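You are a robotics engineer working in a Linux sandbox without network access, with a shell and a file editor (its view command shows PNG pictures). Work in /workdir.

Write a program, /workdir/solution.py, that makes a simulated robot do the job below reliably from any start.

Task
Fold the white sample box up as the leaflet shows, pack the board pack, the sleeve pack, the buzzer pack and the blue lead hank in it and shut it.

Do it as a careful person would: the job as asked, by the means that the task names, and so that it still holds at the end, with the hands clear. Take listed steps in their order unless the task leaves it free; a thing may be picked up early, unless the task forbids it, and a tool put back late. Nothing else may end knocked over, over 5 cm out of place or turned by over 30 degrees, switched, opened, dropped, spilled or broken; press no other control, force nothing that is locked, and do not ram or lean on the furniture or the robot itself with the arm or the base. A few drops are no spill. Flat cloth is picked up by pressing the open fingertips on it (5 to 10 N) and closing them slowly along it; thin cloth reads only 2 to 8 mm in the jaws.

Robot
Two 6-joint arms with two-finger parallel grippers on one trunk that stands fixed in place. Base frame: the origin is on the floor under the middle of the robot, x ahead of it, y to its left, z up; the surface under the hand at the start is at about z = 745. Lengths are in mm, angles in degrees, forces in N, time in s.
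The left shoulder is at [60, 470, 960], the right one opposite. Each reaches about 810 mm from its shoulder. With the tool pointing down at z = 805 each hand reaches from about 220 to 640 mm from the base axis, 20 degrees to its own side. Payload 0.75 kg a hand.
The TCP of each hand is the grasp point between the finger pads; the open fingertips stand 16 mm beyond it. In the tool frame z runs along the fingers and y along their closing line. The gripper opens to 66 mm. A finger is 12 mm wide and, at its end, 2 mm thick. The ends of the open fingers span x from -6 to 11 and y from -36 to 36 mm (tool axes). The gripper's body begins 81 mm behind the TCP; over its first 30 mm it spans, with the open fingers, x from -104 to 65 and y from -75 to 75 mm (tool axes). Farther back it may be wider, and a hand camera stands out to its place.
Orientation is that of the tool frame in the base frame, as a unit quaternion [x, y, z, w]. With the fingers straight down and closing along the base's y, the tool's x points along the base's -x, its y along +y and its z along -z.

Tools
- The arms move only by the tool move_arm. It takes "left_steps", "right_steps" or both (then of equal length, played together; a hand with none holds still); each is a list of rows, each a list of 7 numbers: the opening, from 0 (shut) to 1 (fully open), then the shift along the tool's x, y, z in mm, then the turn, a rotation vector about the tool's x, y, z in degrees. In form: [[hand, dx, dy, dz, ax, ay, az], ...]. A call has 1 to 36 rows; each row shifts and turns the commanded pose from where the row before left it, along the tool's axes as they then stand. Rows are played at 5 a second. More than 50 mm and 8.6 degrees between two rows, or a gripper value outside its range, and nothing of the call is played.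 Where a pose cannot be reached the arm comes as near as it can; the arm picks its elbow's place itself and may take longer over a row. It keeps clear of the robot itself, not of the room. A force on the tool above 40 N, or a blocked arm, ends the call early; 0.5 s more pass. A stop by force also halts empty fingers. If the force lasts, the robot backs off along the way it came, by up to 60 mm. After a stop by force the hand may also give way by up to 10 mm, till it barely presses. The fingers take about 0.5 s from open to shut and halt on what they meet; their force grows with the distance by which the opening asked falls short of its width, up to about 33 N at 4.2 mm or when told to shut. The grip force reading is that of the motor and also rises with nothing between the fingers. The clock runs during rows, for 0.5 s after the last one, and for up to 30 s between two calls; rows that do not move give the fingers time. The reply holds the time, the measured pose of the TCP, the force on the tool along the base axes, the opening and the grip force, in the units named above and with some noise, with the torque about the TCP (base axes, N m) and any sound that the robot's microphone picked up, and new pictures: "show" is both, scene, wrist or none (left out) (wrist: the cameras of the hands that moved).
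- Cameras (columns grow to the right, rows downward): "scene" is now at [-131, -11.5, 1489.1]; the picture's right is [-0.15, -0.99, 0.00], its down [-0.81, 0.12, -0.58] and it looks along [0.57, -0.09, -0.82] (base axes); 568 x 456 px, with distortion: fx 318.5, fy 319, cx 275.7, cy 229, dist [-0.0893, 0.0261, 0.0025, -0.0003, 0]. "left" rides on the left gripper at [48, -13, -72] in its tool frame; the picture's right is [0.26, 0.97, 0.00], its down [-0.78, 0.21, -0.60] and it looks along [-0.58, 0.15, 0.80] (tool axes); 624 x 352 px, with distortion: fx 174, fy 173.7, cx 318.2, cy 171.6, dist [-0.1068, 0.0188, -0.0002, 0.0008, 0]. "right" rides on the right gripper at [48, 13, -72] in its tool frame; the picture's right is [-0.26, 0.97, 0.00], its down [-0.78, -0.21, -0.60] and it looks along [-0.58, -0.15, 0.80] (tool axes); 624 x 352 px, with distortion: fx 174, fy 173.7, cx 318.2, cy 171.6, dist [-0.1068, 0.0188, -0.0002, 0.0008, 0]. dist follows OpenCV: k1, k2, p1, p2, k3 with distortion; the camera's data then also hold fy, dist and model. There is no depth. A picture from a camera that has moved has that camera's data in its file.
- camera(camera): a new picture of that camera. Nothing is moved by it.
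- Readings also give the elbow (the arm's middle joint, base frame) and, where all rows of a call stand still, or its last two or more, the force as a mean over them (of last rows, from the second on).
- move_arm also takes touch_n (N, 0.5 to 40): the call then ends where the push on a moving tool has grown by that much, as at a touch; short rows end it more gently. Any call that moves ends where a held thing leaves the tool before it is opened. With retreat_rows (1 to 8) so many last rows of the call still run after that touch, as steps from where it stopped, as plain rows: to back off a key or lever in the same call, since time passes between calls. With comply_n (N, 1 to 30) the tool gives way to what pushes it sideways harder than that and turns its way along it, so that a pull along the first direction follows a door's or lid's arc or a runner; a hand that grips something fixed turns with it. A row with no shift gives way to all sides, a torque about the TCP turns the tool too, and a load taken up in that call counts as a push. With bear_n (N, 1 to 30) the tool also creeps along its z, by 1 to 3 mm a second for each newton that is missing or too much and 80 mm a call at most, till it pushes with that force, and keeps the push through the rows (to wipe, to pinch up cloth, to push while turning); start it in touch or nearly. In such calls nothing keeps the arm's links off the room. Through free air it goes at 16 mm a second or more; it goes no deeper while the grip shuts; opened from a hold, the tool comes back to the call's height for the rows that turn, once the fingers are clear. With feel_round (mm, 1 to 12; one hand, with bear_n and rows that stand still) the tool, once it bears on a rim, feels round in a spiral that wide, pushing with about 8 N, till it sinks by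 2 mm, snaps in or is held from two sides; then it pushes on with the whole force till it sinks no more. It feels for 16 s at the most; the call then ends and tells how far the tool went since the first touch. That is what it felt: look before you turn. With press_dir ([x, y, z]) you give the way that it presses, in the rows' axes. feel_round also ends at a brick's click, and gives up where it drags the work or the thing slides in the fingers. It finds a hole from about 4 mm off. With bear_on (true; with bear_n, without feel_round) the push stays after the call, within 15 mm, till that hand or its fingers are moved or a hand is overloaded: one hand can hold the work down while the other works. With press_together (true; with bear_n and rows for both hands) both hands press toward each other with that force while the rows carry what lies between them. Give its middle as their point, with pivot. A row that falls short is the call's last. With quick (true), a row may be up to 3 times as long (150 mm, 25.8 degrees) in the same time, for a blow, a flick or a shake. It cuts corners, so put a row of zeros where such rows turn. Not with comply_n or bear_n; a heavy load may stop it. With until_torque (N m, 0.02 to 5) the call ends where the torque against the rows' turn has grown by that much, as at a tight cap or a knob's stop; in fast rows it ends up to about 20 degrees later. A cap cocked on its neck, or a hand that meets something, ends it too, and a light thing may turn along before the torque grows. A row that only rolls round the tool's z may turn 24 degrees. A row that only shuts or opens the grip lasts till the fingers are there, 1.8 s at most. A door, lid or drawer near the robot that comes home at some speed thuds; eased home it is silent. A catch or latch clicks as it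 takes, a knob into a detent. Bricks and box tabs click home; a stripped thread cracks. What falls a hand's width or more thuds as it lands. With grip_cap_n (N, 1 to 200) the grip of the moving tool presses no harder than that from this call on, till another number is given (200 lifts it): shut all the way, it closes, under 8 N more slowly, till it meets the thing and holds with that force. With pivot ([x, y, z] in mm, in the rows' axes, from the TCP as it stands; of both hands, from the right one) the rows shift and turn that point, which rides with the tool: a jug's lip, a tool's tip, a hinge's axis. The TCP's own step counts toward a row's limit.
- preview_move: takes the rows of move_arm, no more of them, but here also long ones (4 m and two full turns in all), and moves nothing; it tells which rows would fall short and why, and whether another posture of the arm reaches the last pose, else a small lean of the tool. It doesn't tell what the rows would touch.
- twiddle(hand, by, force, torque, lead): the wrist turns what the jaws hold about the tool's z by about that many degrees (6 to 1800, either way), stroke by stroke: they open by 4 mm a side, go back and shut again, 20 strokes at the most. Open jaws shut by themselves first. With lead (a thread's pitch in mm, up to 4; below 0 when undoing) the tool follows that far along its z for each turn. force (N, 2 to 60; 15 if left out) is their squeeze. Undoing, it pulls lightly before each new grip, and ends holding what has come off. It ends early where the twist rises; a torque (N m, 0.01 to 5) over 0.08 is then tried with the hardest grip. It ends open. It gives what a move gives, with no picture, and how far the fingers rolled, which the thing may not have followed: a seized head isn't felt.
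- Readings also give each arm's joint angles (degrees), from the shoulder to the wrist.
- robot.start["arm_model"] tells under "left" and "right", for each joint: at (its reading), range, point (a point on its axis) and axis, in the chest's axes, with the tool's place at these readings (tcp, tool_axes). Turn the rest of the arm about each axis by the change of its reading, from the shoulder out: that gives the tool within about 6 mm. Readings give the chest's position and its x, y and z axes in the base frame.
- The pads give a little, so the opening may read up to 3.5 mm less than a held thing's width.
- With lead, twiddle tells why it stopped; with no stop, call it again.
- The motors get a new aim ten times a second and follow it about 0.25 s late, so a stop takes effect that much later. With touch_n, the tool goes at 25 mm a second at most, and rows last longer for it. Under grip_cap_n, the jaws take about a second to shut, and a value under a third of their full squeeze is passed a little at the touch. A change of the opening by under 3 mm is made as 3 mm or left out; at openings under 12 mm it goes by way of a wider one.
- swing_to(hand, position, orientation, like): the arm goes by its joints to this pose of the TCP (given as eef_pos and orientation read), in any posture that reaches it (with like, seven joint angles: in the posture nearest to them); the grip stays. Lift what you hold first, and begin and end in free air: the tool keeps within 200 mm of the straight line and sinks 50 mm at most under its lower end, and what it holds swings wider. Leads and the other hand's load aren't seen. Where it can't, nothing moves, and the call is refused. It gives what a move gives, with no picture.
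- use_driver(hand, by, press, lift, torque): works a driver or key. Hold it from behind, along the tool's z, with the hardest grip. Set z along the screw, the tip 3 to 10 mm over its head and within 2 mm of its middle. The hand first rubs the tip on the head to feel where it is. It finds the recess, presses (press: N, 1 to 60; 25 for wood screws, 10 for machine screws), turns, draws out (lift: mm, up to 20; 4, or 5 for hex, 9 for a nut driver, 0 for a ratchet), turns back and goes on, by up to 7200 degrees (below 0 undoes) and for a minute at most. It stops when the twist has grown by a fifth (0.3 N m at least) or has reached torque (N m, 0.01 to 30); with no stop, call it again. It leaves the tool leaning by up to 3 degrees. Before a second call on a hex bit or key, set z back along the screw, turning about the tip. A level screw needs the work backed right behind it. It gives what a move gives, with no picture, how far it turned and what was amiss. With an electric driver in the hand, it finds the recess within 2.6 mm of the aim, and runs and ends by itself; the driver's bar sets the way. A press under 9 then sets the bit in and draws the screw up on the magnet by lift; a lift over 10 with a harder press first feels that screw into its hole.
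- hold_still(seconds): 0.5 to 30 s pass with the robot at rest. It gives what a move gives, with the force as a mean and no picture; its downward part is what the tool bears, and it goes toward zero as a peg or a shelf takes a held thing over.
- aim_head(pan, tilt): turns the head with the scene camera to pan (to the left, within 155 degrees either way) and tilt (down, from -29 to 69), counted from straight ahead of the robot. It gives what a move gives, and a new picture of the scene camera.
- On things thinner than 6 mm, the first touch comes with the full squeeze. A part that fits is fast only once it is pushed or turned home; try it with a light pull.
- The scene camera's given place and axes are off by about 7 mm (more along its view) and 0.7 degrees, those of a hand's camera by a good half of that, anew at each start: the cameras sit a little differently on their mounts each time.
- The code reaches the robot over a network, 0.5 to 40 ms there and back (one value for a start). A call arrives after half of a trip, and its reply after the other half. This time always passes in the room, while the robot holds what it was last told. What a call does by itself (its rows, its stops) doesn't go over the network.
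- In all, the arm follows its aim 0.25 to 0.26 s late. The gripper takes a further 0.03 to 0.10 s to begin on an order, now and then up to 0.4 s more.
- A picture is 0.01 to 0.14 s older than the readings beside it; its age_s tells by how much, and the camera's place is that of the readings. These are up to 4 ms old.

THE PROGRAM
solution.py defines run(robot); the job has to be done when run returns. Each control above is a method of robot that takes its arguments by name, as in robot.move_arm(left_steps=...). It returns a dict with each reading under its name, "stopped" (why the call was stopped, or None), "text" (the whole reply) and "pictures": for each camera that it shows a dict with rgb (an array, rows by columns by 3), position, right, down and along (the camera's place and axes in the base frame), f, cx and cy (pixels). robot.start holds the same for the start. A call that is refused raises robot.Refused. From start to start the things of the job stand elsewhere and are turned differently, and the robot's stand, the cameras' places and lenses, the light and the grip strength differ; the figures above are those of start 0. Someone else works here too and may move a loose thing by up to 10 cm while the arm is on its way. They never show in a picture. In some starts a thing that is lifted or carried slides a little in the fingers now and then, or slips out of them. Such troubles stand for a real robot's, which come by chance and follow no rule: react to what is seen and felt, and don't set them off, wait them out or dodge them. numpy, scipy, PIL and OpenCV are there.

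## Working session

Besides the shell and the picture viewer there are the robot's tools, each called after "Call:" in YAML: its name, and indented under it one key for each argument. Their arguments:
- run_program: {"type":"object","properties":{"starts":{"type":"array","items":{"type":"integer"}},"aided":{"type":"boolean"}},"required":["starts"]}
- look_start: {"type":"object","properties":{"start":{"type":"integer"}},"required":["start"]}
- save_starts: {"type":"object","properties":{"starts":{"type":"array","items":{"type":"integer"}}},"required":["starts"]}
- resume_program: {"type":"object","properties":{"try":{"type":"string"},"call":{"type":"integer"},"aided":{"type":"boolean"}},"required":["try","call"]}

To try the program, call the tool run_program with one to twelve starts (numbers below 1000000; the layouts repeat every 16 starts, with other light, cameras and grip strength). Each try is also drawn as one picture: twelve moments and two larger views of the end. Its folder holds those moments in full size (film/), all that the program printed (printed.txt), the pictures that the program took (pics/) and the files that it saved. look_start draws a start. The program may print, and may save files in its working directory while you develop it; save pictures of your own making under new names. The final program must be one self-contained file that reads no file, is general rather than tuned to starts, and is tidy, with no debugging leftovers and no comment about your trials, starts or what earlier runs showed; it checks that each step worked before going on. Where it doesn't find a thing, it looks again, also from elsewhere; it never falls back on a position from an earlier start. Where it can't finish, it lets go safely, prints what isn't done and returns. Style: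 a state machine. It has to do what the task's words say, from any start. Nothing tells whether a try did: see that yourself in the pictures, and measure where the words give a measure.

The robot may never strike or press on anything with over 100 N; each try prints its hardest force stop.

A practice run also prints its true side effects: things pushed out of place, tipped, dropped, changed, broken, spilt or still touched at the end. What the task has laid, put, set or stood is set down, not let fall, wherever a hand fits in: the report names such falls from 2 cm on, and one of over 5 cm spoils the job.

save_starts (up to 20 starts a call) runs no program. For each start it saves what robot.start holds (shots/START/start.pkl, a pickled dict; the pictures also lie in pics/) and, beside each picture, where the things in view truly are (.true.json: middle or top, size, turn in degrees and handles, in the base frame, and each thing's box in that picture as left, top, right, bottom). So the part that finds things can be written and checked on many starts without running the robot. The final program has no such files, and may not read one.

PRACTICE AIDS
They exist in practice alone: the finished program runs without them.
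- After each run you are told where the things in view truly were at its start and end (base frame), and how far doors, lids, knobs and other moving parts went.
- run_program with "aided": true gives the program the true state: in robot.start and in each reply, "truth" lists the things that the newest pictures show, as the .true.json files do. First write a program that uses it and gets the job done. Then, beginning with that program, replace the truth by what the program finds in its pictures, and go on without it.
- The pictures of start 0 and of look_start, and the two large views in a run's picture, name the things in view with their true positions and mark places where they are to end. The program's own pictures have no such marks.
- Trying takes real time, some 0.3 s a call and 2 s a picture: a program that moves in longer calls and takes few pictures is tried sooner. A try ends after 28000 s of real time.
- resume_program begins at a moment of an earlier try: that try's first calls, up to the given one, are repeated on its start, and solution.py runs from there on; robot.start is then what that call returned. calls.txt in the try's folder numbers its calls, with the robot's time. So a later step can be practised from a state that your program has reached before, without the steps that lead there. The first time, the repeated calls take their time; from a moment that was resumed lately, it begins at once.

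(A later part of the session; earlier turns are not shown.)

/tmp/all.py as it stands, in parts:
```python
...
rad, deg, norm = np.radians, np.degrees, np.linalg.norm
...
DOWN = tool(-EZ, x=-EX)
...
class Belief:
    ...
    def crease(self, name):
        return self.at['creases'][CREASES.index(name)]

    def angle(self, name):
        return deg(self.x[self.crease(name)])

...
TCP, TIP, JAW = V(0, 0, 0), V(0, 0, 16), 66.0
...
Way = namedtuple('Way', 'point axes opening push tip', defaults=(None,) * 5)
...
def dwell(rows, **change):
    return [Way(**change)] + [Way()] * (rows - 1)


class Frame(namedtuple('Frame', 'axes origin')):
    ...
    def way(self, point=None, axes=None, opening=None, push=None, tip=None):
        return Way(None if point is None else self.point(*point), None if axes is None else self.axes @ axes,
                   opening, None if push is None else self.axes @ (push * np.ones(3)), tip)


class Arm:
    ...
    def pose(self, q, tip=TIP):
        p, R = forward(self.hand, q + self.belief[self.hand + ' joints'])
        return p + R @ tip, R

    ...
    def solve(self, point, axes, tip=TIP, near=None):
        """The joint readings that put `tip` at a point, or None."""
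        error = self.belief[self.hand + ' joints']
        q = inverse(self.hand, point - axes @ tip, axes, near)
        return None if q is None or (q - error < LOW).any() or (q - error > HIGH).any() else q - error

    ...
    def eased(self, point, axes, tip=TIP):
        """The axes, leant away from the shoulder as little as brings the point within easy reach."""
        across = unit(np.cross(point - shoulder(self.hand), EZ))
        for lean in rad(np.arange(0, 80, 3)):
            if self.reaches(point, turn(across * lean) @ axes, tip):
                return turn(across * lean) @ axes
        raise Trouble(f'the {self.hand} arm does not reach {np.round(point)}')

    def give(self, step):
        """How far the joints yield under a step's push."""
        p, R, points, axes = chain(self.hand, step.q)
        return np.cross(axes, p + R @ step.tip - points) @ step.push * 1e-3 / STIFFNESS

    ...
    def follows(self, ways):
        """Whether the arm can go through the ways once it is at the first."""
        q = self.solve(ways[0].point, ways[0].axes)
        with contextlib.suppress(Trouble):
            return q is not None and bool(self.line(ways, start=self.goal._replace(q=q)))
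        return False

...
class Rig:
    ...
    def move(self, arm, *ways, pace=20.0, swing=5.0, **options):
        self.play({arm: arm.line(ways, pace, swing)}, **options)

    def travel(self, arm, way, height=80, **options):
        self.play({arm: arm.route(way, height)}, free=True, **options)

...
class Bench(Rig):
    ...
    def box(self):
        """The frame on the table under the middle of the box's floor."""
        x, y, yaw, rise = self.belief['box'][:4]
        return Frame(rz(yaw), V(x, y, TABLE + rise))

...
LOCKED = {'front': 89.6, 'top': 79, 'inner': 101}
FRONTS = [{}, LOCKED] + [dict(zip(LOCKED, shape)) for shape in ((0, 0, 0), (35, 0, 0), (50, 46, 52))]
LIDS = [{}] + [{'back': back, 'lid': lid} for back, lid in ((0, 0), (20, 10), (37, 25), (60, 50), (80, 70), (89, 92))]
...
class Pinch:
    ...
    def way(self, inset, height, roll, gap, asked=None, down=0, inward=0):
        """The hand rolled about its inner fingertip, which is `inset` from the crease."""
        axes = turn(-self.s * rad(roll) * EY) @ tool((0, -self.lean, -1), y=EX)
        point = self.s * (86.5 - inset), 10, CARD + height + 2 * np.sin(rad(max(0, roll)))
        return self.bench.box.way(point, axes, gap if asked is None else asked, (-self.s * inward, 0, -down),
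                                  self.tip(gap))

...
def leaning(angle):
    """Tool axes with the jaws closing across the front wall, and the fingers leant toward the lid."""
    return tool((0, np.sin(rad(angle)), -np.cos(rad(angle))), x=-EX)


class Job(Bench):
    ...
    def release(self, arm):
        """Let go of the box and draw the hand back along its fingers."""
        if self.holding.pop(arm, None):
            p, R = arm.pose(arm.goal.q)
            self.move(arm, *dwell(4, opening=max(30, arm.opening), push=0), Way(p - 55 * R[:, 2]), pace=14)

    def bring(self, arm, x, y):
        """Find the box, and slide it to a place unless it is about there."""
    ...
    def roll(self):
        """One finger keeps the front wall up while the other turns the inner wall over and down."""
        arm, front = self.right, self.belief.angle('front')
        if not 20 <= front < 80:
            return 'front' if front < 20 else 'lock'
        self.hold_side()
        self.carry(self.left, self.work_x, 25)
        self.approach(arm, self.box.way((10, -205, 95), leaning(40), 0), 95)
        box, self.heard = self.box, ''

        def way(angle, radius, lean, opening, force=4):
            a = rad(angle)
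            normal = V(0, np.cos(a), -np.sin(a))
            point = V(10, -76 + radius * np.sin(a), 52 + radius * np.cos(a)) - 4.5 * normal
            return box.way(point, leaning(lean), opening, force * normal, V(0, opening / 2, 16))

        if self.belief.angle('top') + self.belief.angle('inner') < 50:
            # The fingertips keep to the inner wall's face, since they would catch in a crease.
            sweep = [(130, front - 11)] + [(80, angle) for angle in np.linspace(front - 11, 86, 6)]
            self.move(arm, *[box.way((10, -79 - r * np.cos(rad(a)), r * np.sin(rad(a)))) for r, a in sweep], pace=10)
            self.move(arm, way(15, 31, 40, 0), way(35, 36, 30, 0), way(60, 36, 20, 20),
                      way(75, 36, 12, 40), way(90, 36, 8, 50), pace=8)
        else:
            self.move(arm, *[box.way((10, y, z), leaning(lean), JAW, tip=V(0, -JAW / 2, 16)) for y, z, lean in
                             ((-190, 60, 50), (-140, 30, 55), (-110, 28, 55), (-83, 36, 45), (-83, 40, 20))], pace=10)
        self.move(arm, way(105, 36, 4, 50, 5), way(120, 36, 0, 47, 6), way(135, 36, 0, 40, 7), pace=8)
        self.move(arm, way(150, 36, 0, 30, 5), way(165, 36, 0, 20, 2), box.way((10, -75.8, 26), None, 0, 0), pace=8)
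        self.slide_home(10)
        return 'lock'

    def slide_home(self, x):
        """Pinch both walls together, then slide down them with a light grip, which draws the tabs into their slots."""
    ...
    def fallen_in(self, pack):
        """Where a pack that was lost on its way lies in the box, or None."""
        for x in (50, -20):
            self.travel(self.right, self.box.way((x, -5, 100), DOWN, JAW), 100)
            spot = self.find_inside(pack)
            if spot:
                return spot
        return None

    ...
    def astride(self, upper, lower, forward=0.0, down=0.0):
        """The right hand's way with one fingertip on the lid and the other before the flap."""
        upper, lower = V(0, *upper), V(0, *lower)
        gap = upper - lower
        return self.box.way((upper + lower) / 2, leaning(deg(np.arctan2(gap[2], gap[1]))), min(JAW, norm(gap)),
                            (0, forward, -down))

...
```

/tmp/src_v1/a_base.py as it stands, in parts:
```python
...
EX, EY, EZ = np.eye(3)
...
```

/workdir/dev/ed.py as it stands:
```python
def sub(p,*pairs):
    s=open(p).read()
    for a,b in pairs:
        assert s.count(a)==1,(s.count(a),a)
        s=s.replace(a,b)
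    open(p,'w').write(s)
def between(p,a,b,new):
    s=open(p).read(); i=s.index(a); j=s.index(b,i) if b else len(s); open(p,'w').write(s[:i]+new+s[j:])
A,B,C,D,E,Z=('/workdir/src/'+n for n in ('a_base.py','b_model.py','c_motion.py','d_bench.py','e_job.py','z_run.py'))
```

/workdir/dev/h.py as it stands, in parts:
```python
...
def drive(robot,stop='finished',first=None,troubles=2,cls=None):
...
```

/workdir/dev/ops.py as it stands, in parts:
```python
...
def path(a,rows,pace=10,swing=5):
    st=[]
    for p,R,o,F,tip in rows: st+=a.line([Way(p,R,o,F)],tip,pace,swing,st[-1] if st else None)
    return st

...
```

```bash
cd /workdir && grep "^==" runs/059_start27/log.txt | head -12; grep "^==" runs/059_start31/log.txt | head -12
cat > /tmp/e.py <<'EOF'
import sys; sys.path.insert(0,'dev')
from ed import *
sub(C,("""    def give(self, step):""","""    def withdrawn(self, distance):
        \"\"\"The way back along the fingers, leant if the arm would not reach otherwise.\"\"\"
        p, R = self.pose(self.goal.q)
        point = p - distance * R[:, 2]
        return Way(point, self.eased(point, R) if self.solve(point, R, TIP, self.goal.q) is None else R)

    def give(self, step):"""))
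sub(E,("""            p, R = arm.pose(arm.goal.q)
            self.move(arm, *dwell(4, opening=max(30, arm.opening), push=0), Way(p - 55 * R[:, 2]), pace=14)
""","""            self.move(arm, *dwell(4, opening=max(30, arm.opening), push=0), arm.withdrawn(55), pace=14)
"""),
("""            self.travel(self.right, self.box.way((x, -5, 100), DOWN, JAW), 100)
""","""            point = self.box.point(x, -5, 100)
            self.travel(self.right, Way(point, self.right.eased(point, DOWN), JAW), 100)
"""))
sub(Z,("""            p, R = arm.pose(arm.goal.q)
            with contextlib.suppress(Trouble):
                self.move(arm, Way(p - 50 * R[:, 2]), pace=12, free=True)
""","""            with contextlib.suppress(Trouble):
                self.move(arm, arm.withdrawn(50), pace=12, free=True)
"""))
between(E,"        if self.belief.angle('top') + self.belief.angle('inner') < 50:","        self.slide_home(10)","""        if self.belief.angle('top') + self.belief.angle('inner') < 15:
            # The fingertips keep to the inner wall's face, since they would catch in a crease.
            sweep = [(130, front - 11)] + [(80, angle) for angle in np.linspace(front - 11, 86, 6)]
            self.move(arm, *[box.way((10, -79 - r * np.cos(rad(a)), r * np.sin(rad(a)))) for r, a in sweep], pace=10)
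            self.move(arm, way(15, 31, 40, 0), way(35, 36, 30, 0), way(60, 36, 20, 20),
                      way(75, 36, 12, 40), way(90, 36, 8, 50), pace=8)
        else:
            self.move(arm, self.astride((-180, 90), (-201, 45)), self.astride((-119, 73), (-140, 28)),
                      self.astride((-89, 73), (-110, 28), 1), self.astride((-61, 83), (-82, 38), 4), pace=10)
            self.move(arm, self.astride((-48, 74), (-82, 38), 4, 1), self.astride((-42, 65), (-82, 38), 4, 2),
                      self.astride((-40, 56), (-82, 38), 4, 3), pace=8)
        self.move(arm, self.astride((-41, 47), (-82, 38), 4, 4), self.astride((-44, 38), (-82, 36), 4, 4),
                  self.astride((-48, 30), (-82, 30), 3, 4), pace=6)
        self.move(arm, self.astride((-55, 24), (-82, 24), 2, 3), self.astride((-63, 22), (-81, 22), 1, 1),
                  box.way((0, -75.8, 24), None, 0, 0), pace=6)
""")
sub(E,("self.slide_home(10)","self.slide_home(0)"),
("FRONTS = [{}, LOCKED] + [dict(zip(LOCKED, shape)) for shape in ((0, 0, 0), (35, 0, 0), (50, 46, 52))]",
"FRONTS = [{}, LOCKED] + [dict(zip(LOCKED, shape)) for shape in ((0, 0, 0), (35, 0, 0), (48, 42, 5), (48, 40, 55))]"))
EOF
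python3 /tmp/e.py; cat > solution.py <<'EOF'
import sys; sys.path.insert(0,'/workdir/dev')
from h import *
WATCH[:]=['front','top','inner','left side','right side']
def run(robot): drive(robot,stop='back',troubles=2)
EOF
cat dev/dryrun.py | head -60
```

```text
== calibrate: call 3 t=6
== clear: call 28 t=68
== sides: call 73 t=154
== square: call 127 t=263
== ears: call 147 t=340
== front: call 181 t=475
== roll: call 196 t=505
== roll: call 213 t=535
== roll: call 240 t=583
== lock: call 256 t=612
== lock: call 270 t=633
== roll: call 278 t=647
== calibrate: call 3 t=6
== clear: call 28 t=68
== sides: call 59 t=126
== square: call 107 t=223
== ears: call 127 t=300
== front: call 161 t=436
== roll: call 176 t=466
== roll: call 192 t=494
== roll: call 206 t=514
== roll: call 229 t=555
== roll: call 255 t=602
== roll: call 276 t=639
# dry runs with a perfect world: python3 dev/dryrun.py LAYOUTS [stop]
import os; os.environ['OMP_NUM_THREADS']='1'
import h
from h import *
from scipy.spatial import cKDTree
def _box(x,y,z,d=9):
    g=[np.linspace(a,b,max(2,int((b-a)/d)+1)) for a,b in (x,y,z)]; P=np.stack(np.meshgrid(*g,indexing='ij'),-1)
    m=np.ones(P.shape[:3],bool); m[1:-1,1:-1,1:-1]=False; return P[m]
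import functools
@functools.lru_cache(None)
def hand_points(hand,opening):
    o=opening/2; F=[]
    for z in np.arange(16,-82,-6.):
        k=min(1,(16-z)/66); x0,x1=-6-42*k,6+(8 if z<-35 else 0); t=2+24*k
        for s in (1,-1): F+=[(x,s*(o+y),z) for x in np.linspace(x0,x1,5) for y in (0,t)]
    cy=-13*SIDE[hand]
    return dict(finger=np.array(F),rail=_box((-35,15),(-78,78),(-107,-81)),cam=_box((38,65),(cy-14,cy+14),(-96,-70)),mount=_box((-104,-35),(-25,25),(-135,-81)),body=_box((-35,15),(-25,25),(-215,-107)))
@functools.lru_cache(None)
def panel_grid(k):
    o=PANELS[k][3]; g=np.stack(np.meshgrid(np.arange(o[:,0].min(),o[:,0].max(),6),np.arange(o[:,1].min(),o[:,1].max(),6)),-1).reshape(-1,2)
    g=np.r_[g[[cv2.pointPolygonTest(o.astype('f4'),tuple(p),False)>=0 for p in g.tolist()]],RIM[RIM_PANEL==list(PANELS).index(k)][:,:2]]
    return np.c_[g,0*g[:,0]]
def clearances(rig,plans):
    n=max(map(len,plans.values())); CP={k:panel_grid(k)@R.T+t for k,R,t in zip(PANELS,*rig.belief.frames())}
    for p,sp in rig.spots.items(): CP[p.name[:6]]=_box((-p.length/2,p.length/2),(-p.width/2,p.width/2),(0,p.height))@rz(sp.yaw).T+sp.point
    names=np.concatenate([[k]*len(p) for k,p in CP.items()]); T=cKDTree(np.vstack(list(CP.values()))); worst={}
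    def note(k,d): worst[k]=min(worst.get(k,1e9),d)
    for i in sorted(set(range(0,n,3))|{n-1}):
        cl={}
        for h,a in rig.arms.items():
            st=plans[a][((i+1)*len(plans[a])-1)//n] if a in plans else a.goal; p,R=a.pose(st.q,TCP)
            cl[h]={k:P@R.T+p for k,P in hand_points(h,round(st.opening)).items()}
            _,_,O,_=chain(h,st.q); fore=O[3]+np.linspace(0,1,12)[:,None]*(O[2]-O[3]); cl[h]['fore']=np.vstack([fore+30*d for d in np.r_[np.eye(3),-np.eye(3)]])
            if a in plans:
                m=np.minimum(st.q-LOW,HIGH-st.q); note(f'{h[0]} q{m.argmin()} limit',deg(m.min())*8); note(f'{h[0]} elbow',(deg(st.q[2])-12)*1.5); note(f'{h[0]} wrist sing',abs(deg(st.q[4]))*2)
                for k,P in cl[h].items():
                    if k!='finger':
                        d,j=T.query(P,distance_upper_bound=30)
                        if d.min()<30: note(f'{h[0]} {k}-{names[j[d.argmin()]]}',d.min())
                        note(f'{h[0]} {k}-table',P[:,2].min()-TABLE)
                    Q=P[(P[:,1]>-10)&(P[:,2]<TABLE+310)]
                    if len(Q): note(f'{h[0]} {k}-leaflet',(rig.leaf+.3*(Q[:,2]-TABLE)-Q[:,0]).min())
                    note(f'{h[0]} {k}-platform',np.maximum(P[:,0]-170,P[:,2]-833).min())
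        if norm(cl['left']['rail'][0]-cl['right']['rail'][0])<420:
            Tr=cKDTree(np.vstack(list(cl['right'].values()))); nr=np.concatenate([[k]*len(p) for k,p in cl['right'].items()])
            for k,P in cl['left'].items():
                d,j=Tr.query(P,distance_upper_bound=30)
                if d.min()<30: note(f'l {k}-r {nr[j[d.argmin()]]}',d.min())
    return {k:round(float(v)) for k,v in worst.items() if v<12}
TB=[(194,-448,554),(234,-324,618),(282,-316,670),(334,-368,715),(242,-368,610),(194,-432,574),(294,-324,670),(290,-480,666),(230,-424,626),(242,-432,626),(274,-336,650),(210,-408,590),(238,-376,605),(338,-320,722),(214,-392,554),(238,-440,600)]
class FakeRobot:
    Refused=KeyError
    def __init__(s,l): s.start=pickle.load(open(f'/workdir/shots/{l}/start.pkl','rb'))
    def __getattr__(s,k): return lambda **a:{}
class Any(float):
    """an opening that passes every check"""
    def __lt__(s,o): return True
    def __gt__(s,o): return True
class Dry(Job):
    def __init__(s,l):
```

Call:
resume_program:
  try: "059_start27"
  call: 213
  aided: true

```text
start 27: the program ran to its end; ended at 665 s after 75 calls; force stops 0; side effects: none; picture: runs/060_start27/film.png
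truly, at the start (base frame, mm): white sample box middle [311.0, 161.0, 746.0], turned -6.0 degrees; board pack middle [300.0, -140.0, 755.0], turned -152.0 degrees; white sample box inside top [311.0, 163.0, 748.0], turned -6.0 degrees; sleeve pack middle [296.0, -253.0, 754.0], turned -88.0 degrees; buzzer pack middle [500.0, -17.0, 754.0], turned 178.0 degrees; blue lead hank middle [473.0, -139.0, 755.0], turned -177.0 degrees; white sample box back wall middle [322.0, 265.0, 746.0], turned to -0.0 degrees (shut 90.0, open 0.0); white sample box front wall middle [300.0, 57.0, 746.0], turned to -0.0 degrees (shut 90.0, open 0.0); white sample box right side middle [422.0, 149.0, 746.0], turned to -0.0 degrees (shut 90.0, open 0.0); white sample box left side middle [199.0, 173.0, 746.0], turned to -0.0 degrees (shut 90.0, open 0.0); white sample box wall top middle [297.0, 28.0, 746.0], turned to -0.0 degrees (shut 90.0, open 0.0); white sample box right back ear middle [433.0, 253.0, 746.0], turned to 0.0 degrees (shut 90.0, open 0.0); white sample box inner wall middle [294.0, 0.0, 746.0], turned to -0.0 degrees (shut 90.0, open 0.0); white sample box right front ear middle [411.0, 45.0, 746.0], turned to -0.0 degrees (shut 90.0, open 0.0); white sample box left back ear middle [210.0, 277.0, 746.0], turned to 0.0 degrees (shut 90.0, open 0.0); white sample box left front ear middle [188.0, 69.0, 746.0], turned to -0.0 degrees (shut 90.0, open 0.0)
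truly, at the end (base frame, mm): white sample box middle [374.0, 17.0, 747.0], turned -1.0 degrees; board pack middle [365.0, -324.0, 755.0], turned 180.0 degrees; white sample box inside top [375.0, 19.0, 748.0], turned -1.0 degrees; sleeve pack middle [296.0, -253.0, 754.0], turned -88.0 degrees; buzzer pack middle [295.0, -379.0, 754.0], turned 179.0 degrees; blue lead hank middle [398.0, -185.0, 755.0], turned 172.0 degrees; white sample box lid flap middle [380.0, 316.0, 747.0], turned to 0.0 degrees (shut 90.0, open 0.0); white sample box left lid wing middle [277.0, 226.0, 747.0], turned to 1.0 degrees (shut 90.0, open 0.0); white sample box lid middle [378.0, 221.0, 746.0], turned to 0.0 degrees (shut 90.0, open 0.0); white sample box right lid wing middle [480.0, 223.0, 747.0], turned to 0.2 degrees (shut 90.0, open 0.0); white sample box left back ear middle [318.0, 96.0, 772.0], turned to 85.9 degrees (shut 90.0, open 0.0); white sample box back wall middle [376.0, 122.0, 747.0], turned to -0.0 degrees (shut 90.0, open 0.0); white sample box wall top middle [373.0, -93.0, 790.0], turned to 53.5 degrees (shut 90.0, open 0.0); white sample box inner wall middle [373.0, -72.0, 808.0], turned to 37.5 degrees (shut 90.0, open 0.0); white sample box right back ear middle [434.0, 93.0, 772.0], turned to 87.3 degrees (shut 90.0, open 0.0); white sample box front wall middle [373.0, -78.0, 767.0], turned to 51.7 degrees (shut 90.0, open 0.0)
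truly, parts that move: white sample box back wall turns from 90 (shut) to 0 (open) degrees: -0 at the start, -0.9 to 1 on the way, -0 at the end; white sample box front wall turns from 90 (shut) to 0 (open) degrees: -0 at the start, -2.8 to 90.5 on the way, 51.7 at the end; white sample box right side turns from 90 (shut) to 0 (open) degrees: -0 at the start, -0 to 151.7 on the way, 89.8 at the end; white sample box left side turns from 90 (shut) to 0 (open) degrees: -0 at the start, -0 to 154.1 on the way, 89.4 at the end; white sample box wall top turns from 90 (shut) to 0 (open) degrees: -0 at the start, -0.2 to 96.6 on the way, 53.5 at the end; white sample box right back ear turns from 90 (shut) to 0 (open) degrees: 0 at the start, -48.2 to 147.6 on the way, 87.3 at the end; white sample box inner wall turns from 90 (shut) to 0 (open) degrees: -0 at the start, -0.1 to 70.2 on the way, 37.5 at the end; white sample box right front ear turns from 90 (shut) to 0 (open) degrees: -0 at the start, -48.2 to 147.7 on the way, 88.1 at the end
TROUBLE in roll call 229: the inner wall does not stay down [1480, 1493]
TROUBLE in roll call 251: a move ended early: stopped in row 7 (right hand): the held thing left the tool; the commanded pose is now the measured one [1476, 819, 813]
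TROUBLE in roll call 277: the inner wall does not stay down [1480, 1493]
ended at roll t 665 calls 288 real 89
```

Call:
resume_program:
  try: "059_start31"
  call: 206
  aided: true

```text
start 31: the program ran to its end; ended at 655 s after 78 calls; force stops 0; side effects: none; picture: runs/061_start31/film.png
truly, at the start (base frame, mm): white sample box middle [452.0, 112.0, 746.0], turned 4.0 degrees; board pack middle [315.0, -329.0, 755.0], turned 121.0 degrees; white sample box inside top [452.0, 114.0, 748.0], turned 4.0 degrees; sleeve pack middle [332.0, -136.0, 754.0], turned 131.0 degrees; buzzer pack middle [436.0, -151.0, 754.0], turned -129.0 degrees; blue lead hank middle [548.0, -141.0, 755.0], turned 2.0 degrees; white sample box left front ear middle [347.0, 1.0, 746.0], turned to -0.0 degrees (shut 90.0, open 0.0); white sample box left side middle [340.0, 105.0, 746.0], turned to 0.0 degrees (shut 90.0, open 0.0); white sample box front wall middle [459.0, 8.0, 746.0], turned to -0.0 degrees (shut 90.0, open 0.0); white sample box wall top middle [461.0, -21.0, 746.0], turned to -0.0 degrees (shut 90.0, open 0.0); white sample box inner wall middle [462.0, -49.0, 746.0], turned to -0.0 degrees (shut 90.0, open 0.0); white sample box left back ear middle [334.0, 209.0, 746.0], turned to 0.0 degrees (shut 90.0, open 0.0); white sample box back wall middle [446.0, 217.0, 746.0], turned to -0.0 degrees (shut 90.0, open 0.0); white sample box right front ear middle [571.0, 15.0, 746.0], turned to -0.0 degrees (shut 90.0, open 0.0); white sample box right side middle [564.0, 120.0, 746.0], turned to 0.0 degrees (shut 90.0, open 0.0); white sample box left lid wing middle [338.0, 313.0, 746.0], turned to 0.0 degrees (shut 90.0,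 open 0.0)
truly, at the end (base frame, mm): white sample box middle [375.0, 26.0, 747.0], turned 1.0 degrees; board pack middle [315.0, -329.0, 755.0], turned 121.0 degrees; white sample box inside top [375.0, 28.0, 748.0], turned 1.0 degrees; sleeve pack middle [396.0, -278.0, 754.0], turned -179.0 degrees; buzzer pack middle [312.0, -233.0, 754.0], turned -179.0 degrees; blue lead hank middle [404.0, -373.0, 755.0], turned 1.0 degrees; white sample box lid flap middle [372.0, 325.0, 747.0], turned to 0.2 degrees (shut 90.0, open 0.0); white sample box left lid wing middle [271.0, 232.0, 747.0], turned to 1.1 degrees (shut 90.0, open 0.0); white sample box lid middle [373.0, 230.0, 746.0], turned to 0.0 degrees (shut 90.0, open 0.0); white sample box right lid wing middle [474.0, 235.0, 747.0], turned to 0.4 degrees (shut 90.0, open 0.0); white sample box left back ear middle [316.0, 103.0, 772.0], turned to 86.0 degrees (shut 90.0, open 0.0); white sample box back wall middle [374.0, 131.0, 747.0], turned to -0.0 degrees (shut 90.0, open 0.0); white sample box wall top middle [376.0, -84.0, 790.0], turned to 55.0 degrees (shut 90.0, open 0.0); white sample box inner wall middle [376.0, -62.0, 808.0], turned to 37.2 degrees (shut 90.0, open 0.0); white sample box right back ear middle [432.0, 104.0, 772.0], turned to 86.9 degrees (shut 90.0, open 0.0); white sample box front wall middle [376.0, -69.0, 767.0], turned to 51.7 degrees (shut 90.0, open 0.0)
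truly, parts that move: white sample box left front ear turns from 90 (shut) to 0 (open) degrees: -0 at the start, -54 to 140.8 on the way, 86.6 at the end; white sample box left side turns from 90 (shut) to 0 (open) degrees: 0 at the start, 0 to 153.3 on the way, 89.1 at the end; white sample box front wall turns from 90 (shut) to 0 (open) degrees: -0 at the start, -3.4 to 90.5 on the way, 51.7 at the end; white sample box wall top turns from 90 (shut) to 0 (open) degrees: -0 at the start, -0.2 to 98.3 on the way, 55 at the end; white sample box inner wall turns from 90 (shut) to 0 (open) degrees: -0 at the start, -0 to 67.1 on the way, 37.2 at the end; white sample box left back ear turns from 90 (shut) to 0 (open) degrees: 0 at the start, -54 to 145.1 on the way, 86 at the end; white sample box back wall turns from 90 (shut) to 0 (open) degrees: -0 at the start, -1.4 to 0.5 on the way, -0 at the end; white sample box right front ear turns from 90 (shut) to 0 (open) degrees: -0 at the start, -53 to 148.8 on the way, 88.8 at the end
TROUBLE in roll call 221: the inner wall does not stay down [1480, 1493]
TROUBLE in roll call 247: the inner wall does not stay down [1480, 1493]
TROUBLE in roll call 273: the inner wall does not stay down [1480, 1493]
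ended at roll t 655 calls 284 real 82
```

```bash
cd /workdir && for r in 060_start27 061_start31; do echo $r; grep -E "^\[[0-9]+\] (roll|slide_home|lock):|HEARD|TROUBLE" runs/$r/log.txt | tr -s ' ' | sed 's/ ls=.*//' | cut -c1-150; done
```

```text
060_start27
[221] roll:1456 r [ 7.6 -203.1 94.1] lag [ 2.4 -1.9 0.9] o 0.0 F 12 fw=45 top=47 in=15
[222] roll:1456 SEE right (143, 22) [374.6 22.8 0.2] err [2. 3.6 1.2] fw=40/45 top=55/47 in=57/15 rs=89/90 rbe=89/87
[223] roll:1472 r [ -6. -67.1 61.5] lag [ 6. -4.4 -1. ] o 50.0 F 10 fw=90 top=47 in=15
[224] roll:1474 r [ -4.8 -55.9 47.1] lag [ 4.8 -5.1 -0.1] o 46.0 F 19 fw=90 top=70 in=20
[225] roll:1476 r [ -1.7 -58.5 32.8] lag [ 1.7 -6.5 -2.8] o 34.6 F 22 fw=90 top=97 in=31
[226] roll:1478 r [ -4.1 -69.7 28.4] lag [ 4.1 -6.1 -4.4] o 17.3 F 17 fw=89 top=95 in=65
[227] slide_home:1486 r [ -4. -70.1 28.6] lag [ 4. -5.7 -4.6] o 17.1 F 13 fw=89 top=95 in=66
[228] slide_home:1491 r [ -0.4 -75.5 94.5] lag [ 0.4 -0.3 0.5] o 25.1 F 8 fw=51 top=53 in=34
[229] slide_home:1492 SEE right (93, 3) [375.2 24.4 0. ] err [1.8 7.6 1.1] fw=52/51 top=35/53 in=50/34 rs=89/90 rfe=87/88
TROUBLE in roll call 229: the inner wall does not stay down [1480, 1493]
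[247] roll:1456 r [ 9.1 -204.8 95.3] lag [ 0.9 -0.2 -0.3] o 0.0 F 12 fw=51 top=53 in=34
[248] roll:1456 SEE right (151, 10) [374.9 22.7 -0.6] err [1.3 6.9 0.8] fw=45/51 top=40/53 in=52/34 rs=89/90 rfe=87/88
[249] roll:1472 r [ -3.7 -68.1 60.7] lag [ 3.7 -3.4 -0.2] o 50.0 F 11 fw=90 top=53 in=34
[250] roll:1474 r [ -4.4 -56.9 44.9] lag [ 4.4 -4.1 2.1] o 46.2 F 18 fw=90 top=60 in=35
[251] roll:1476 r [ -0.7 -60.5 31.6] lag [0. 0. 0.] o 32.9 F 5 fw=90 top=86 in=47
TROUBLE in roll call 251: a move ended early: stopped in row 7 (right hand): the held thing left the tool; the commanded pose is now the measured one 
[269] roll:1456 r [ 8.3 -205.2 93.5] lag [1.7 0.2 1.5] o 0.0 F 11 fw=52 top=53 in=34
[270] roll:1456 SEE right (151, 11) [374.7 23.9 -0.1] err [0.7 5.3 0.8] fw=47/52 top=43/53 in=50/34 rs=89/90 rfe=87/88
[271] roll:1472 r [ -4.6 -68.8 61.2] lag [ 4.6 -2.7 -0.7] o 50.2 F 10 fw=90 top=53 in=34
[272] roll:1474 r [ -4.4 -57.8 45.1] lag [ 4.4 -3.2 1.9] o 44.8 F 19 fw=90 top=61 in=35
[273] roll:1476 r [ -0.9 -61.1 30.4] lag [ 0.9 -3.9 -0.4] o 32.9 F 22 fw=90 top=87 in=48
[274] roll:1478 r [ -2. -70.1 27.9] lag [ 2. -5.7 -3.9] o 16.9 F 22 fw=89 top=92 in=70
[275] slide_home:1486 r [ -2.1 -70.4 28. ] lag [ 2.1 -5.4 -4. ] o 16.7 F 19 fw=89 top=92 in=70
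[276] slide_home:1491 r [ 1. -77. 93.1] lag [-1. 1.2 1.9] o 24.9 F 8 fw=52 top=54 in=38
[277] slide_home:1492 SEE right (90, 2) [376.1 24.8 0.1] err [1.7 8. 1.1] fw=52/52 top=38/54 in=52/38 rs=89/90 rfe=87/88
TROUBLE in roll call 277: the inner wall does not stay down [1480, 1493]
061_start31
[213] roll:1456 r [ 8.7 -204.6 94.5] lag [ 1.3 -0.4 0.5] o 0.0 F 11 fw=49 top=23 in=1
[214] roll:1456 SEE right (109, 3) [377.5 24.6 0.1] err [ 0.4 -2.5 -0.6] fw=50/49 top=12/23 in=11/1 rs=90/90 rfe=87/89
[215] roll:1472 r [ -2.8 -67.9 63.3] lag [ 2.8 -3.6 -2.8] o 49.6 F 10 fw=90 top=29 in=3
[216] roll:1474 r [ -1.9 -56.8 48.5] lag [ 1.9 -4.2 -1.5] o 45.6 F 20 fw=90 top=75 in=11
[217] roll:1476 r [ -0. -59.6 36.5] lag [ 0. -5.4 -6.5] o 34.9 F 24 fw=90 top=98 in=23
[218] roll:1478 r [ -0.7 -70.2 29.4] lag [ 0.7 -5.6 -5.4] o 17.1 F 15 fw=89 top=97 in=63
[219] slide_home:1486 r [ -0.3 -70.3 30. ] lag [ 0.3 -5.5 -6. ] o 16.9 F 9 fw=89 top=97 in=63
[220] slide_home:1491 r [ 0.7 -74.9 93.8] lag [-0.7 -0.9 1.2] o 25.1 F 7 fw=52 top=54 in=32
[221] slide_home:1492 SEE right (80, 3) [379. 24.4 -0.1] err [ 1.6 -0.4 -0.5] fw=51/52 top=36/54 in=51/32 rs=90/90 rfe=87/89
TROUBLE in roll call 221: the inner wall does not stay down [1480, 1493]
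[239] roll:1456 r [ 9.1 -205.3 94.9] lag [0.9 0.3 0.1] o 0.0 F 12 fw=51 top=54 in=32
[240] roll:1456 SEE right (137, 11) [377.1 23.3 -0.3] err [-0.7 -4.1 -0.5] fw=47/51 top=40/54 in=52/32 rs=89/90 rfe=87/89
[241] roll:1472 r [ -4.7 -66.9 61.9] lag [ 4.7 -4.6 -1.4] o 49.7 F 8 fw=86 top=54 in=32
[242] roll:1474 r [ -4.5 -55.3 45.7] lag [ 4.5 -5.7 1.3] o 45.8 F 16 fw=87 top=64 in=34
[243] roll:1476 r [ -3.4 -58.4 29.7] lag [ 3.4 -6.6 0.3] o 32.5 F 19 fw=89 top=90 in=46
[244] roll:1478 r [ -6.6 -68. 26.9] lag [ 6.6 -7.8 -2.9] o 18.3 F 21 fw=89 top=96 in=64
[245] slide_home:1486 r [ -6.3 -68.3 27.3] lag [ 6.3 -7.5 -3.3] o 18.3 F 19 fw=89 top=95 in=65
[246] slide_home:1491 r [ 1.2 -76.6 93.5] lag [-1.2 0.8 1.5] o 25.3 F 8 fw=52 top=55 in=35
[247] slide_home:1492 SEE right (85, 1) [380.1 24.9 0.4] err [ 0.9 -3.1 -0.3] fw=54/52 top=37/55 in=52/35 rs=90/90 rfe=87/89
TROUBLE in roll call 247: the inner wall does not stay down [1480, 1493]
[265] roll:1456 r [ 8.9 -205.8 93.9] lag [1.1 0.8 1.1] o 0.0 F 12 fw=51 top=55 in=35
[266] roll:1456 SEE right (133, 10) [375.8 22.3 -0.1] err [-0.4 -4.7 -0.8] fw=47/51 top=41/55 in=54/35 rs=89/90 rfe=87/89
[267] roll:1472 r [ -5.4 -67.2 62.8] lag [ 5.4 -4.3 -2.3] o 49.7 F 9 fw=88 top=55 in=35
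[268] roll:1474 r [ -4.8 -56. 45.4] lag [ 4.8 -5. 1.6] o 45.8 F 16 fw=88 top=62 in=36
[269] roll:1476 r [ -3.3 -59. 30.1] lag [ 3.3 -6. -0.1] o 32.8 F 19 fw=89 top=88 in=49
[270] roll:1478 r [ -5.4 -67.8 27. ] lag [ 5.4 -8. -3. ] o 17.9 F 20 fw=89 top=94 in=66
[271] slide_home:1486 r [ -5.3 -68.1 27.2] lag [ 5.3 -7.7 -3.2] o 17.8 F 19 fw=89 top=94 in=67
[272] slide_home:1491 r [ 0.5 -77. 92.8] lag [-0.5 1.2 2.2] o 24.8 F 8 fw=52 top=55 in=37
[273] slide_home:1492 SEE right (82, 2) [377. 24.4 0.3] err [ 1.8 -1.6 -0.4] fw=52/52 top=38/55 in=53/37 rs=89/90 rfe=87/89
TROUBLE in roll call 273: the inner wall does not stay down [1480, 1493]
```

```bash
cd /workdir && cat > /tmp/e.py <<'EOF'
import sys; sys.path.insert(0,'dev')
from ed import *
between(E,"        self.move(arm, self.astride((-41, 47)","        self.slide_home(0)","""        self.move(arm, self.astride((-41, 47), (-86, 42), 2, 4), self.astride((-44, 38), (-88, 38), 1, 4),
                  self.astride((-48, 29), (-87, 30), 0, 4), pace=6)
        self.move(arm, self.astride((-55, 23), (-85, 23), 0, 1), self.astride((-63, 24), (-83, 24), 0, -1),
                  box.way((0, -75.8, 30), None, 0, 0), pace=6)
""")
EOF
python3 /tmp/e.py; sed -i 's/troubles=2/troubles=1/' solution.py
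```

```text
(no output)
```

Call:
resume_program:
  try: "059_start27"
  call: 213
  aided: true

```text
start 27: the program ran to its end; ended at 627 s after 52 calls; force stops 0; side effects: none; picture: runs/062_start27/film.png
truly, at the start (base frame, mm): white sample box middle [311.0, 161.0, 746.0], turned -6.0 degrees; board pack middle [300.0, -140.0, 755.0], turned -152.0 degrees; white sample box inside top [311.0, 163.0, 748.0], turned -6.0 degrees; sleeve pack middle [296.0, -253.0, 754.0], turned -88.0 degrees; buzzer pack middle [500.0, -17.0, 754.0], turned 178.0 degrees; blue lead hank middle [473.0, -139.0, 755.0], turned -177.0 degrees; white sample box back wall middle [322.0, 265.0, 746.0], turned to -0.0 degrees (shut 90.0, open 0.0); white sample box front wall middle [300.0, 57.0, 746.0], turned to -0.0 degrees (shut 90.0, open 0.0); white sample box right side middle [422.0, 149.0, 746.0], turned to -0.0 degrees (shut 90.0, open 0.0); white sample box left side middle [199.0, 173.0, 746.0], turned to -0.0 degrees (shut 90.0, open 0.0); white sample box wall top middle [297.0, 28.0, 746.0], turned to -0.0 degrees (shut 90.0, open 0.0); white sample box right back ear middle [433.0, 253.0, 746.0], turned to 0.0 degrees (shut 90.0, open 0.0); white sample box inner wall middle [294.0, 0.0, 746.0], turned to -0.0 degrees (shut 90.0, open 0.0); white sample box right front ear middle [411.0, 45.0, 746.0], turned to -0.0 degrees (shut 90.0, open 0.0); white sample box left back ear middle [210.0, 277.0, 746.0], turned to 0.0 degrees (shut 90.0, open 0.0); white sample box left front ear middle [188.0, 69.0, 746.0], turned to -0.0 degrees (shut 90.0, open 0.0)
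truly, at the end (base frame, mm): white sample box middle [376.0, 17.0, 746.0], turned -1.0 degrees; board pack middle [365.0, -324.0, 755.0], turned 180.0 degrees; white sample box inside top [376.0, 18.0, 748.0], turned -1.0 degrees; sleeve pack middle [296.0, -253.0, 754.0], turned -88.0 degrees; buzzer pack middle [295.0, -379.0, 754.0], turned 179.0 degrees; blue lead hank middle [397.0, -183.0, 755.0], turned 172.0 degrees; white sample box lid flap middle [378.0, 316.0, 747.0], turned to 0.0 degrees (shut 90.0, open 0.0); white sample box left lid wing middle [276.0, 225.0, 747.0], turned to 1.2 degrees (shut 90.0, open 0.0); white sample box lid middle [378.0, 221.0, 747.0], turned to -0.2 degrees (shut 90.0, open 0.0); white sample box right lid wing middle [479.0, 223.0, 747.0], turned to 0.4 degrees (shut 90.0, open 0.0); white sample box left back ear middle [318.0, 95.0, 772.0], turned to 86.0 degrees (shut 90.0, open 0.0); white sample box back wall middle [377.0, 121.0, 747.0], turned to 0.1 degrees (shut 90.0, open 0.0); white sample box wall top middle [375.0, -94.0, 789.0], turned to 52.9 degrees (shut 90.0, open 0.0); white sample box inner wall middle [375.0, -70.0, 804.0], turned to 50.0 degrees (shut 90.0, open 0.0); white sample box right back ear middle [434.0, 93.0, 772.0], turned to 87.3 degrees (shut 90.0, open 0.0); white sample box front wall middle [375.0, -79.0, 766.0], turned to 50.8 degrees (shut 90.0, open 0.0)
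truly, parts that move: white sample box back wall turns from 90 (shut) to 0 (open) degrees: -0 at the start, -0.4 to 1.8 on the way, 0.1 at the end; white sample box front wall turns from 90 (shut) to 0 (open) degrees: -0 at the start, -0 to 90.5 on the way, 50.8 at the end; white sample box right side turns from 90 (shut) to 0 (open) degrees: -0 at the start, -0 to 90.1 on the way, 89.9 at the end; white sample box left side turns from 90 (shut) to 0 (open) degrees: -0 at the start, -0 to 90.1 on the way, 89.3 at the end; white sample box wall top turns from 90 (shut) to 0 (open) degrees: -0 at the start, -0 to 96.6 on the way, 52.9 at the end; white sample box right back ear turns from 90 (shut) to 0 (open) degrees: 0 at the start, 0 to 87.4 on the way, 87.3 at the end; white sample box inner wall turns from 90 (shut) to 0 (open) degrees: -0 at the start, -0 to 96.3 on the way, 50 at the end; white sample box right front ear turns from 90 (shut) to 0 (open) degrees: -0 at the start, -0 to 88.2 on the way, 88.1 at the end
TROUBLE in roll call 228: the inner wall does not stay down [1480, 1493]
TROUBLE in roll call 254: the inner wall does not stay down [1480, 1493]
ended at roll t 627 calls 265 real 58
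```

Call:
resume_program:
  try: "059_start31"
  call: 206
  aided: true

```text
start 31: the program ran to its end; ended at 607 s after 52 calls; force stops 0; side effects: none; picture: runs/063_start31/film.png
truly, at the start (base frame, mm): white sample box middle [452.0, 112.0, 746.0], turned 4.0 degrees; board pack middle [315.0, -329.0, 755.0], turned 121.0 degrees; white sample box inside top [452.0, 114.0, 748.0], turned 4.0 degrees; sleeve pack middle [332.0, -136.0, 754.0], turned 131.0 degrees; buzzer pack middle [436.0, -151.0, 754.0], turned -129.0 degrees; blue lead hank middle [548.0, -141.0, 755.0], turned 2.0 degrees; white sample box left front ear middle [347.0, 1.0, 746.0], turned to -0.0 degrees (shut 90.0, open 0.0); white sample box left side middle [340.0, 105.0, 746.0], turned to 0.0 degrees (shut 90.0, open 0.0); white sample box front wall middle [459.0, 8.0, 746.0], turned to -0.0 degrees (shut 90.0, open 0.0); white sample box wall top middle [461.0, -21.0, 746.0], turned to -0.0 degrees (shut 90.0, open 0.0); white sample box inner wall middle [462.0, -49.0, 746.0], turned to -0.0 degrees (shut 90.0, open 0.0); white sample box left back ear middle [334.0, 209.0, 746.0], turned to 0.0 degrees (shut 90.0, open 0.0); white sample box back wall middle [446.0, 217.0, 746.0], turned to -0.0 degrees (shut 90.0, open 0.0); white sample box right front ear middle [571.0, 15.0, 746.0], turned to -0.0 degrees (shut 90.0, open 0.0); white sample box right side middle [564.0, 120.0, 746.0], turned to 0.0 degrees (shut 90.0, open 0.0); white sample box left lid wing middle [338.0, 313.0, 746.0], turned to 0.0 degrees (shut 90.0, open 0.0)
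truly, at the end (base frame, mm): white sample box middle [379.0, 25.0, 746.0], turned 0.0 degrees; board pack middle [315.0, -329.0, 755.0], turned 121.0 degrees; white sample box inside top [379.0, 27.0, 748.0], turned 0.0 degrees; sleeve pack middle [396.0, -278.0, 754.0], turned -179.0 degrees; buzzer pack middle [312.0, -233.0, 754.0], turned -179.0 degrees; blue lead hank middle [404.0, -373.0, 755.0], turned 1.0 degrees; white sample box lid flap middle [377.0, 324.0, 747.0], turned to 0.2 degrees (shut 90.0, open 0.0); white sample box left lid wing middle [276.0, 232.0, 747.0], turned to 1.2 degrees (shut 90.0, open 0.0); white sample box lid middle [378.0, 229.0, 747.0], turned to -0.1 degrees (shut 90.0, open 0.0); white sample box right lid wing middle [479.0, 233.0, 747.0], turned to 0.4 degrees (shut 90.0, open 0.0); white sample box left back ear middle [320.0, 102.0, 773.0], turned to 86.0 degrees (shut 90.0, open 0.0); white sample box back wall middle [379.0, 130.0, 747.0], turned to 0.1 degrees (shut 90.0, open 0.0); white sample box wall top middle [380.0, -85.0, 790.0], turned to 53.6 degrees (shut 90.0, open 0.0); white sample box inner wall middle [380.0, -63.0, 805.0], turned to 45.5 degrees (shut 90.0, open 0.0); white sample box right back ear middle [437.0, 103.0, 772.0], turned to 86.9 degrees (shut 90.0, open 0.0); white sample box front wall middle [380.0, -70.0, 767.0], turned to 51.1 degrees (shut 90.0, open 0.0)
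truly, parts that move: white sample box left front ear turns from 90 (shut) to 0 (open) degrees: -0 at the start, -0 to 90.1 on the way, 85.9 at the end; white sample box left side turns from 90 (shut) to 0 (open) degrees: 0 at the start, 0 to 90 on the way, 88.1 at the end; white sample box front wall turns from 90 (shut) to 0 (open) degrees: -0 at the start, -0 to 90.5 on the way, 51.1 at the end; white sample box wall top turns from 90 (shut) to 0 (open) degrees: -0 at the start, -0 to 97.5 on the way, 53.6 at the end; white sample box inner wall turns from 90 (shut) to 0 (open) degrees: -0 at the start, -0 to 87.4 on the way, 45.5 at the end; white sample box left back ear turns from 90 (shut) to 0 (open) degrees: 0 at the start, 0 to 86.1 on the way, 86 at the end; white sample box back wall turns from 90 (shut) to 0 (open) degrees: -0 at the start, -0.2 to 0.9 on the way, 0.1 at the end; white sample box right front ear turns from 90 (shut) to 0 (open) degrees: -0 at the start, -0 to 90.1 on the way, 88.8 at the end
TROUBLE in roll call 221: the inner wall does not stay down [1480, 1493]
TROUBLE in roll call 247: the inner wall does not stay down [1480, 1493]
ended at roll t 606 calls 258 real 52
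```

```bash
cd /workdir && cat > dev/rl.sh <<'EOF'
#!/bin/bash
for r in "$@"; do for d in runs/$r*; do echo $d; grep -E "^\[[0-9]+\] (roll|slide_home|lock):|HEARD|TROUBLE" $d/log.txt | tr -s ' ' | sed 's/ [lr]s?*=.*//' | cut -c1-130; done; done
EOF
chmod +x dev/rl.sh; dev/rl.sh 062 063
```

```text
runs/062_start27
[220] roll:1456 r [ 8.4 -202.8 94.9] lag [ 1.6 -2.2 0.1] o 0.0 F 10 fw=45 top=47 in=15
[221] roll:1456 SEE right (144, 19) [375.4 23.2 0.2] err [1.2 5.2 0.9] fw=40/45 top=50/47 in=54/15
[222] roll:1472 r [ -4.6 -67.7 61.3] lag [ 4.6 -3.8 -0.8] o 50.0 F 12 fw=90 top=47 in=15
[223] roll:1474 r [ -4.3 -56.4 46.5] lag [ 4.3 -4.6 0.5] o 46.2 F 20 fw=90 top=71 in=20
[224] roll:1476 r [ -4. -64.3 30.6] lag [ 4. -3.2 -1.1] o 39.1 F 15 fw=88 top=97 in=37
[225] roll:1478 r [ -5.6 -72.3 28.4] lag [ 5.6 -3.5 1.6] o 17.5 F 24 fw=89 top=95 in=66
[226] slide_home:1486 r [ -5.5 -72.7 28.8] lag [ 5.5 -3.1 1.2] o 17.5 F 21 fw=89 top=94 in=67
[227] slide_home:1491 r [ -0.2 -76.1 93.8] lag [0.2 0.3 1.2] o 24.1 F 8 fw=50 top=53 in=34
[228] slide_home:1492 SEE right (90, 1) [376.2 23.2 0.5] err [2. 7.2 1.1] fw=52/50 top=35/53 in=50/34
TROUBLE in roll call 228: the inner wall does not stay down [1480, 1493]
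[246] roll:1456 r [ 9.1 -205.5 95. ] lag [0.9 0.5 0. ] o 0.0 F 11 fw=50 top=53 in=34
[247] roll:1456 SEE right (145, 10) [375.3 23.3 -0.3] err [0.9 6.5 0.8] fw=45/50 top=39/53 in=52/34
[248] roll:1472 r [ -4.8 -67.4 61. ] lag [ 4.8 -4.1 -0.5] o 50.0 F 10 fw=90 top=53 in=34
[249] roll:1474 r [ -4.9 -56.1 45.6] lag [ 4.9 -4.9 1.4] o 46.2 F 16 fw=90 top=60 in=36
[250] roll:1476 r [ -3.4 -65.6 27.9] lag [ 3.4 -1.9 1.6] o 39.0 F 18 fw=87 top=84 in=57
[251] roll:1478 r [ -2.9 -72.8 28.7] lag [ 2.9 -3. 1.3] o 13.9 F 20 fw=89 top=76 in=93
[252] slide_home:1486 r [ -2.8 -73.5 29.1] lag [ 2.8 -2.3 0.9] o 13.1 F 16 fw=89 top=75 in=96
[253] slide_home:1491 r [ 0.4 -76.5 93.3] lag [-0.4 0.7 1.7] o 25.1 F 8 fw=51 top=53 in=50
[254] slide_home:1492 SEE right (61, 18) [377.1 23.8 0.6] err [1.5 6.8 1.1] fw=50/51 top=40/53 in=55/50
TROUBLE in roll call 254: the inner wall does not stay down [1480, 1493]
runs/063_start31
[213] roll:1456 r [ 8.6 -204.2 93.8] lag [ 1.4 -0.8 1.2] o 0.0 F 11 fw=49 top=23 in=1
[214] roll:1456 SEE right (105, 2) [378. 24.6 0.1] err [ 0.1 -2.4 -0.6] fw=50/49 top=12/23 in=11/1
[215] roll:1472 r [ -2.8 -67.5 63.4] lag [ 2.8 -4. -2.9] o 49.7 F 9 fw=90 top=29 in=3
[216] roll:1474 r [ -1.8 -56.9 48.4] lag [ 1.8 -4.1 -1.4] o 45.5 F 19 fw=90 top=75 in=11
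[217] roll:1476 r [ -2.6 -64.9 31.5] lag [ 2.6 -2.6 -2. ] o 38.6 F 18 fw=89 top=98 in=33
[218] roll:1478 r [ -3.4 -73. 29.3] lag [ 3.4 -2.8 0.7] o 17.4 F 23 fw=89 top=96 in=64
[219] slide_home:1486 r [ -3.4 -73.4 29.5] lag [ 3.4 -2.4 0.5] o 17.2 F 21 fw=89 top=96 in=64
[220] slide_home:1491 r [ 1.2 -74.9 93.8] lag [-1.2 -0.9 1.2] o 23.2 F 7 fw=52 top=54 in=33
[221] slide_home:1492 SEE right (84, 2) [379.5 23.9 0. ] err [ 1.9 -0.9 -0.3] fw=51/52 top=36/54 in=51/33
TROUBLE in roll call 221: the inner wall does not stay down [1480, 1493]
[239] roll:1456 r [ 9.1 -205.2 95.1] lag [ 0.9 0.2 -0.1] o 0.0 F 12 fw=51 top=54 in=33
[240] roll:1456 SEE right (149, 10) [377.2 22.2 -0.4] err [-1. -3.8 -0.4] fw=46/51 top=40/54 in=52/33
[241] roll:1472 r [ -5.6 -67.5 61.7] lag [ 5.6 -4. -1.2] o 50.1 F 10 fw=86 top=53 in=33
[242] roll:1474 r [ -4.7 -55.8 46.2] lag [ 4.7 -5.2 0.8] o 47.0 F 16 fw=86 top=63 in=35
[243] roll:1476 r [ -3.9 -65.7 28.1] lag [ 3.9 -1.8 1.4] o 39.3 F 15 fw=87 top=82 in=60
[244] roll:1478 r [ -5.3 -72.6 28.9] lag [ 5.3 -3.2 1.1] o 16.0 F 24 fw=89 top=82 in=84
[245] slide_home:1486 r [ -5. -72.7 30. ] lag [ 5. -3.1 0. ] o 15.4 F 22 fw=89 top=80 in=87
[246] slide_home:1491 r [ 0.8 -75.9 93.7] lag [-0.8 0.1 1.3] o 25.3 F 7 fw=52 top=54 in=46
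[247] slide_home:1492 SEE right (64, 14) [379.4 22.1 -0.1] err [ 0. -2.9 -0.6] fw=51/52 top=40/54 in=54/46
TROUBLE in roll call 247: the inner wall does not stay down [1480, 1493]
```

```bash
cd /workdir && cat > /tmp/e.py <<'EOF'
import sys; sys.path.insert(0,'dev')
from ed import *
between(E,"        self.move(arm, self.astride((-41, 47)","        self.slide_home(0)","""        self.move(arm, self.astride((-41, 47), (-88, 44), 1, 4), self.astride((-43, 37), (-90, 37), 0, 4),
                  self.astride((-46, 26), (-89, 29), -1, 4), pace=6)
        self.move(arm, self.astride((-52, 17), (-86, 22), -1, 2), self.astride((-60, 12), (-83, 16), 0, 0),
                  box.way((0, -75.8, 15), leaning(2), 0, 0), *dwell(3), pace=6)
        self.move(arm, *dwell(3), grip_cap_n=10)
        self.move(arm, box.way((0, -75.8, 26), leaning(0), 0, 5 * EZ), *dwell(3), Way(push=0), pace=4)
""")
EOF
python3 /tmp/e.py; sed -i 's/troubles=1/troubles=0/' solution.py
```

```text
(no output)
```

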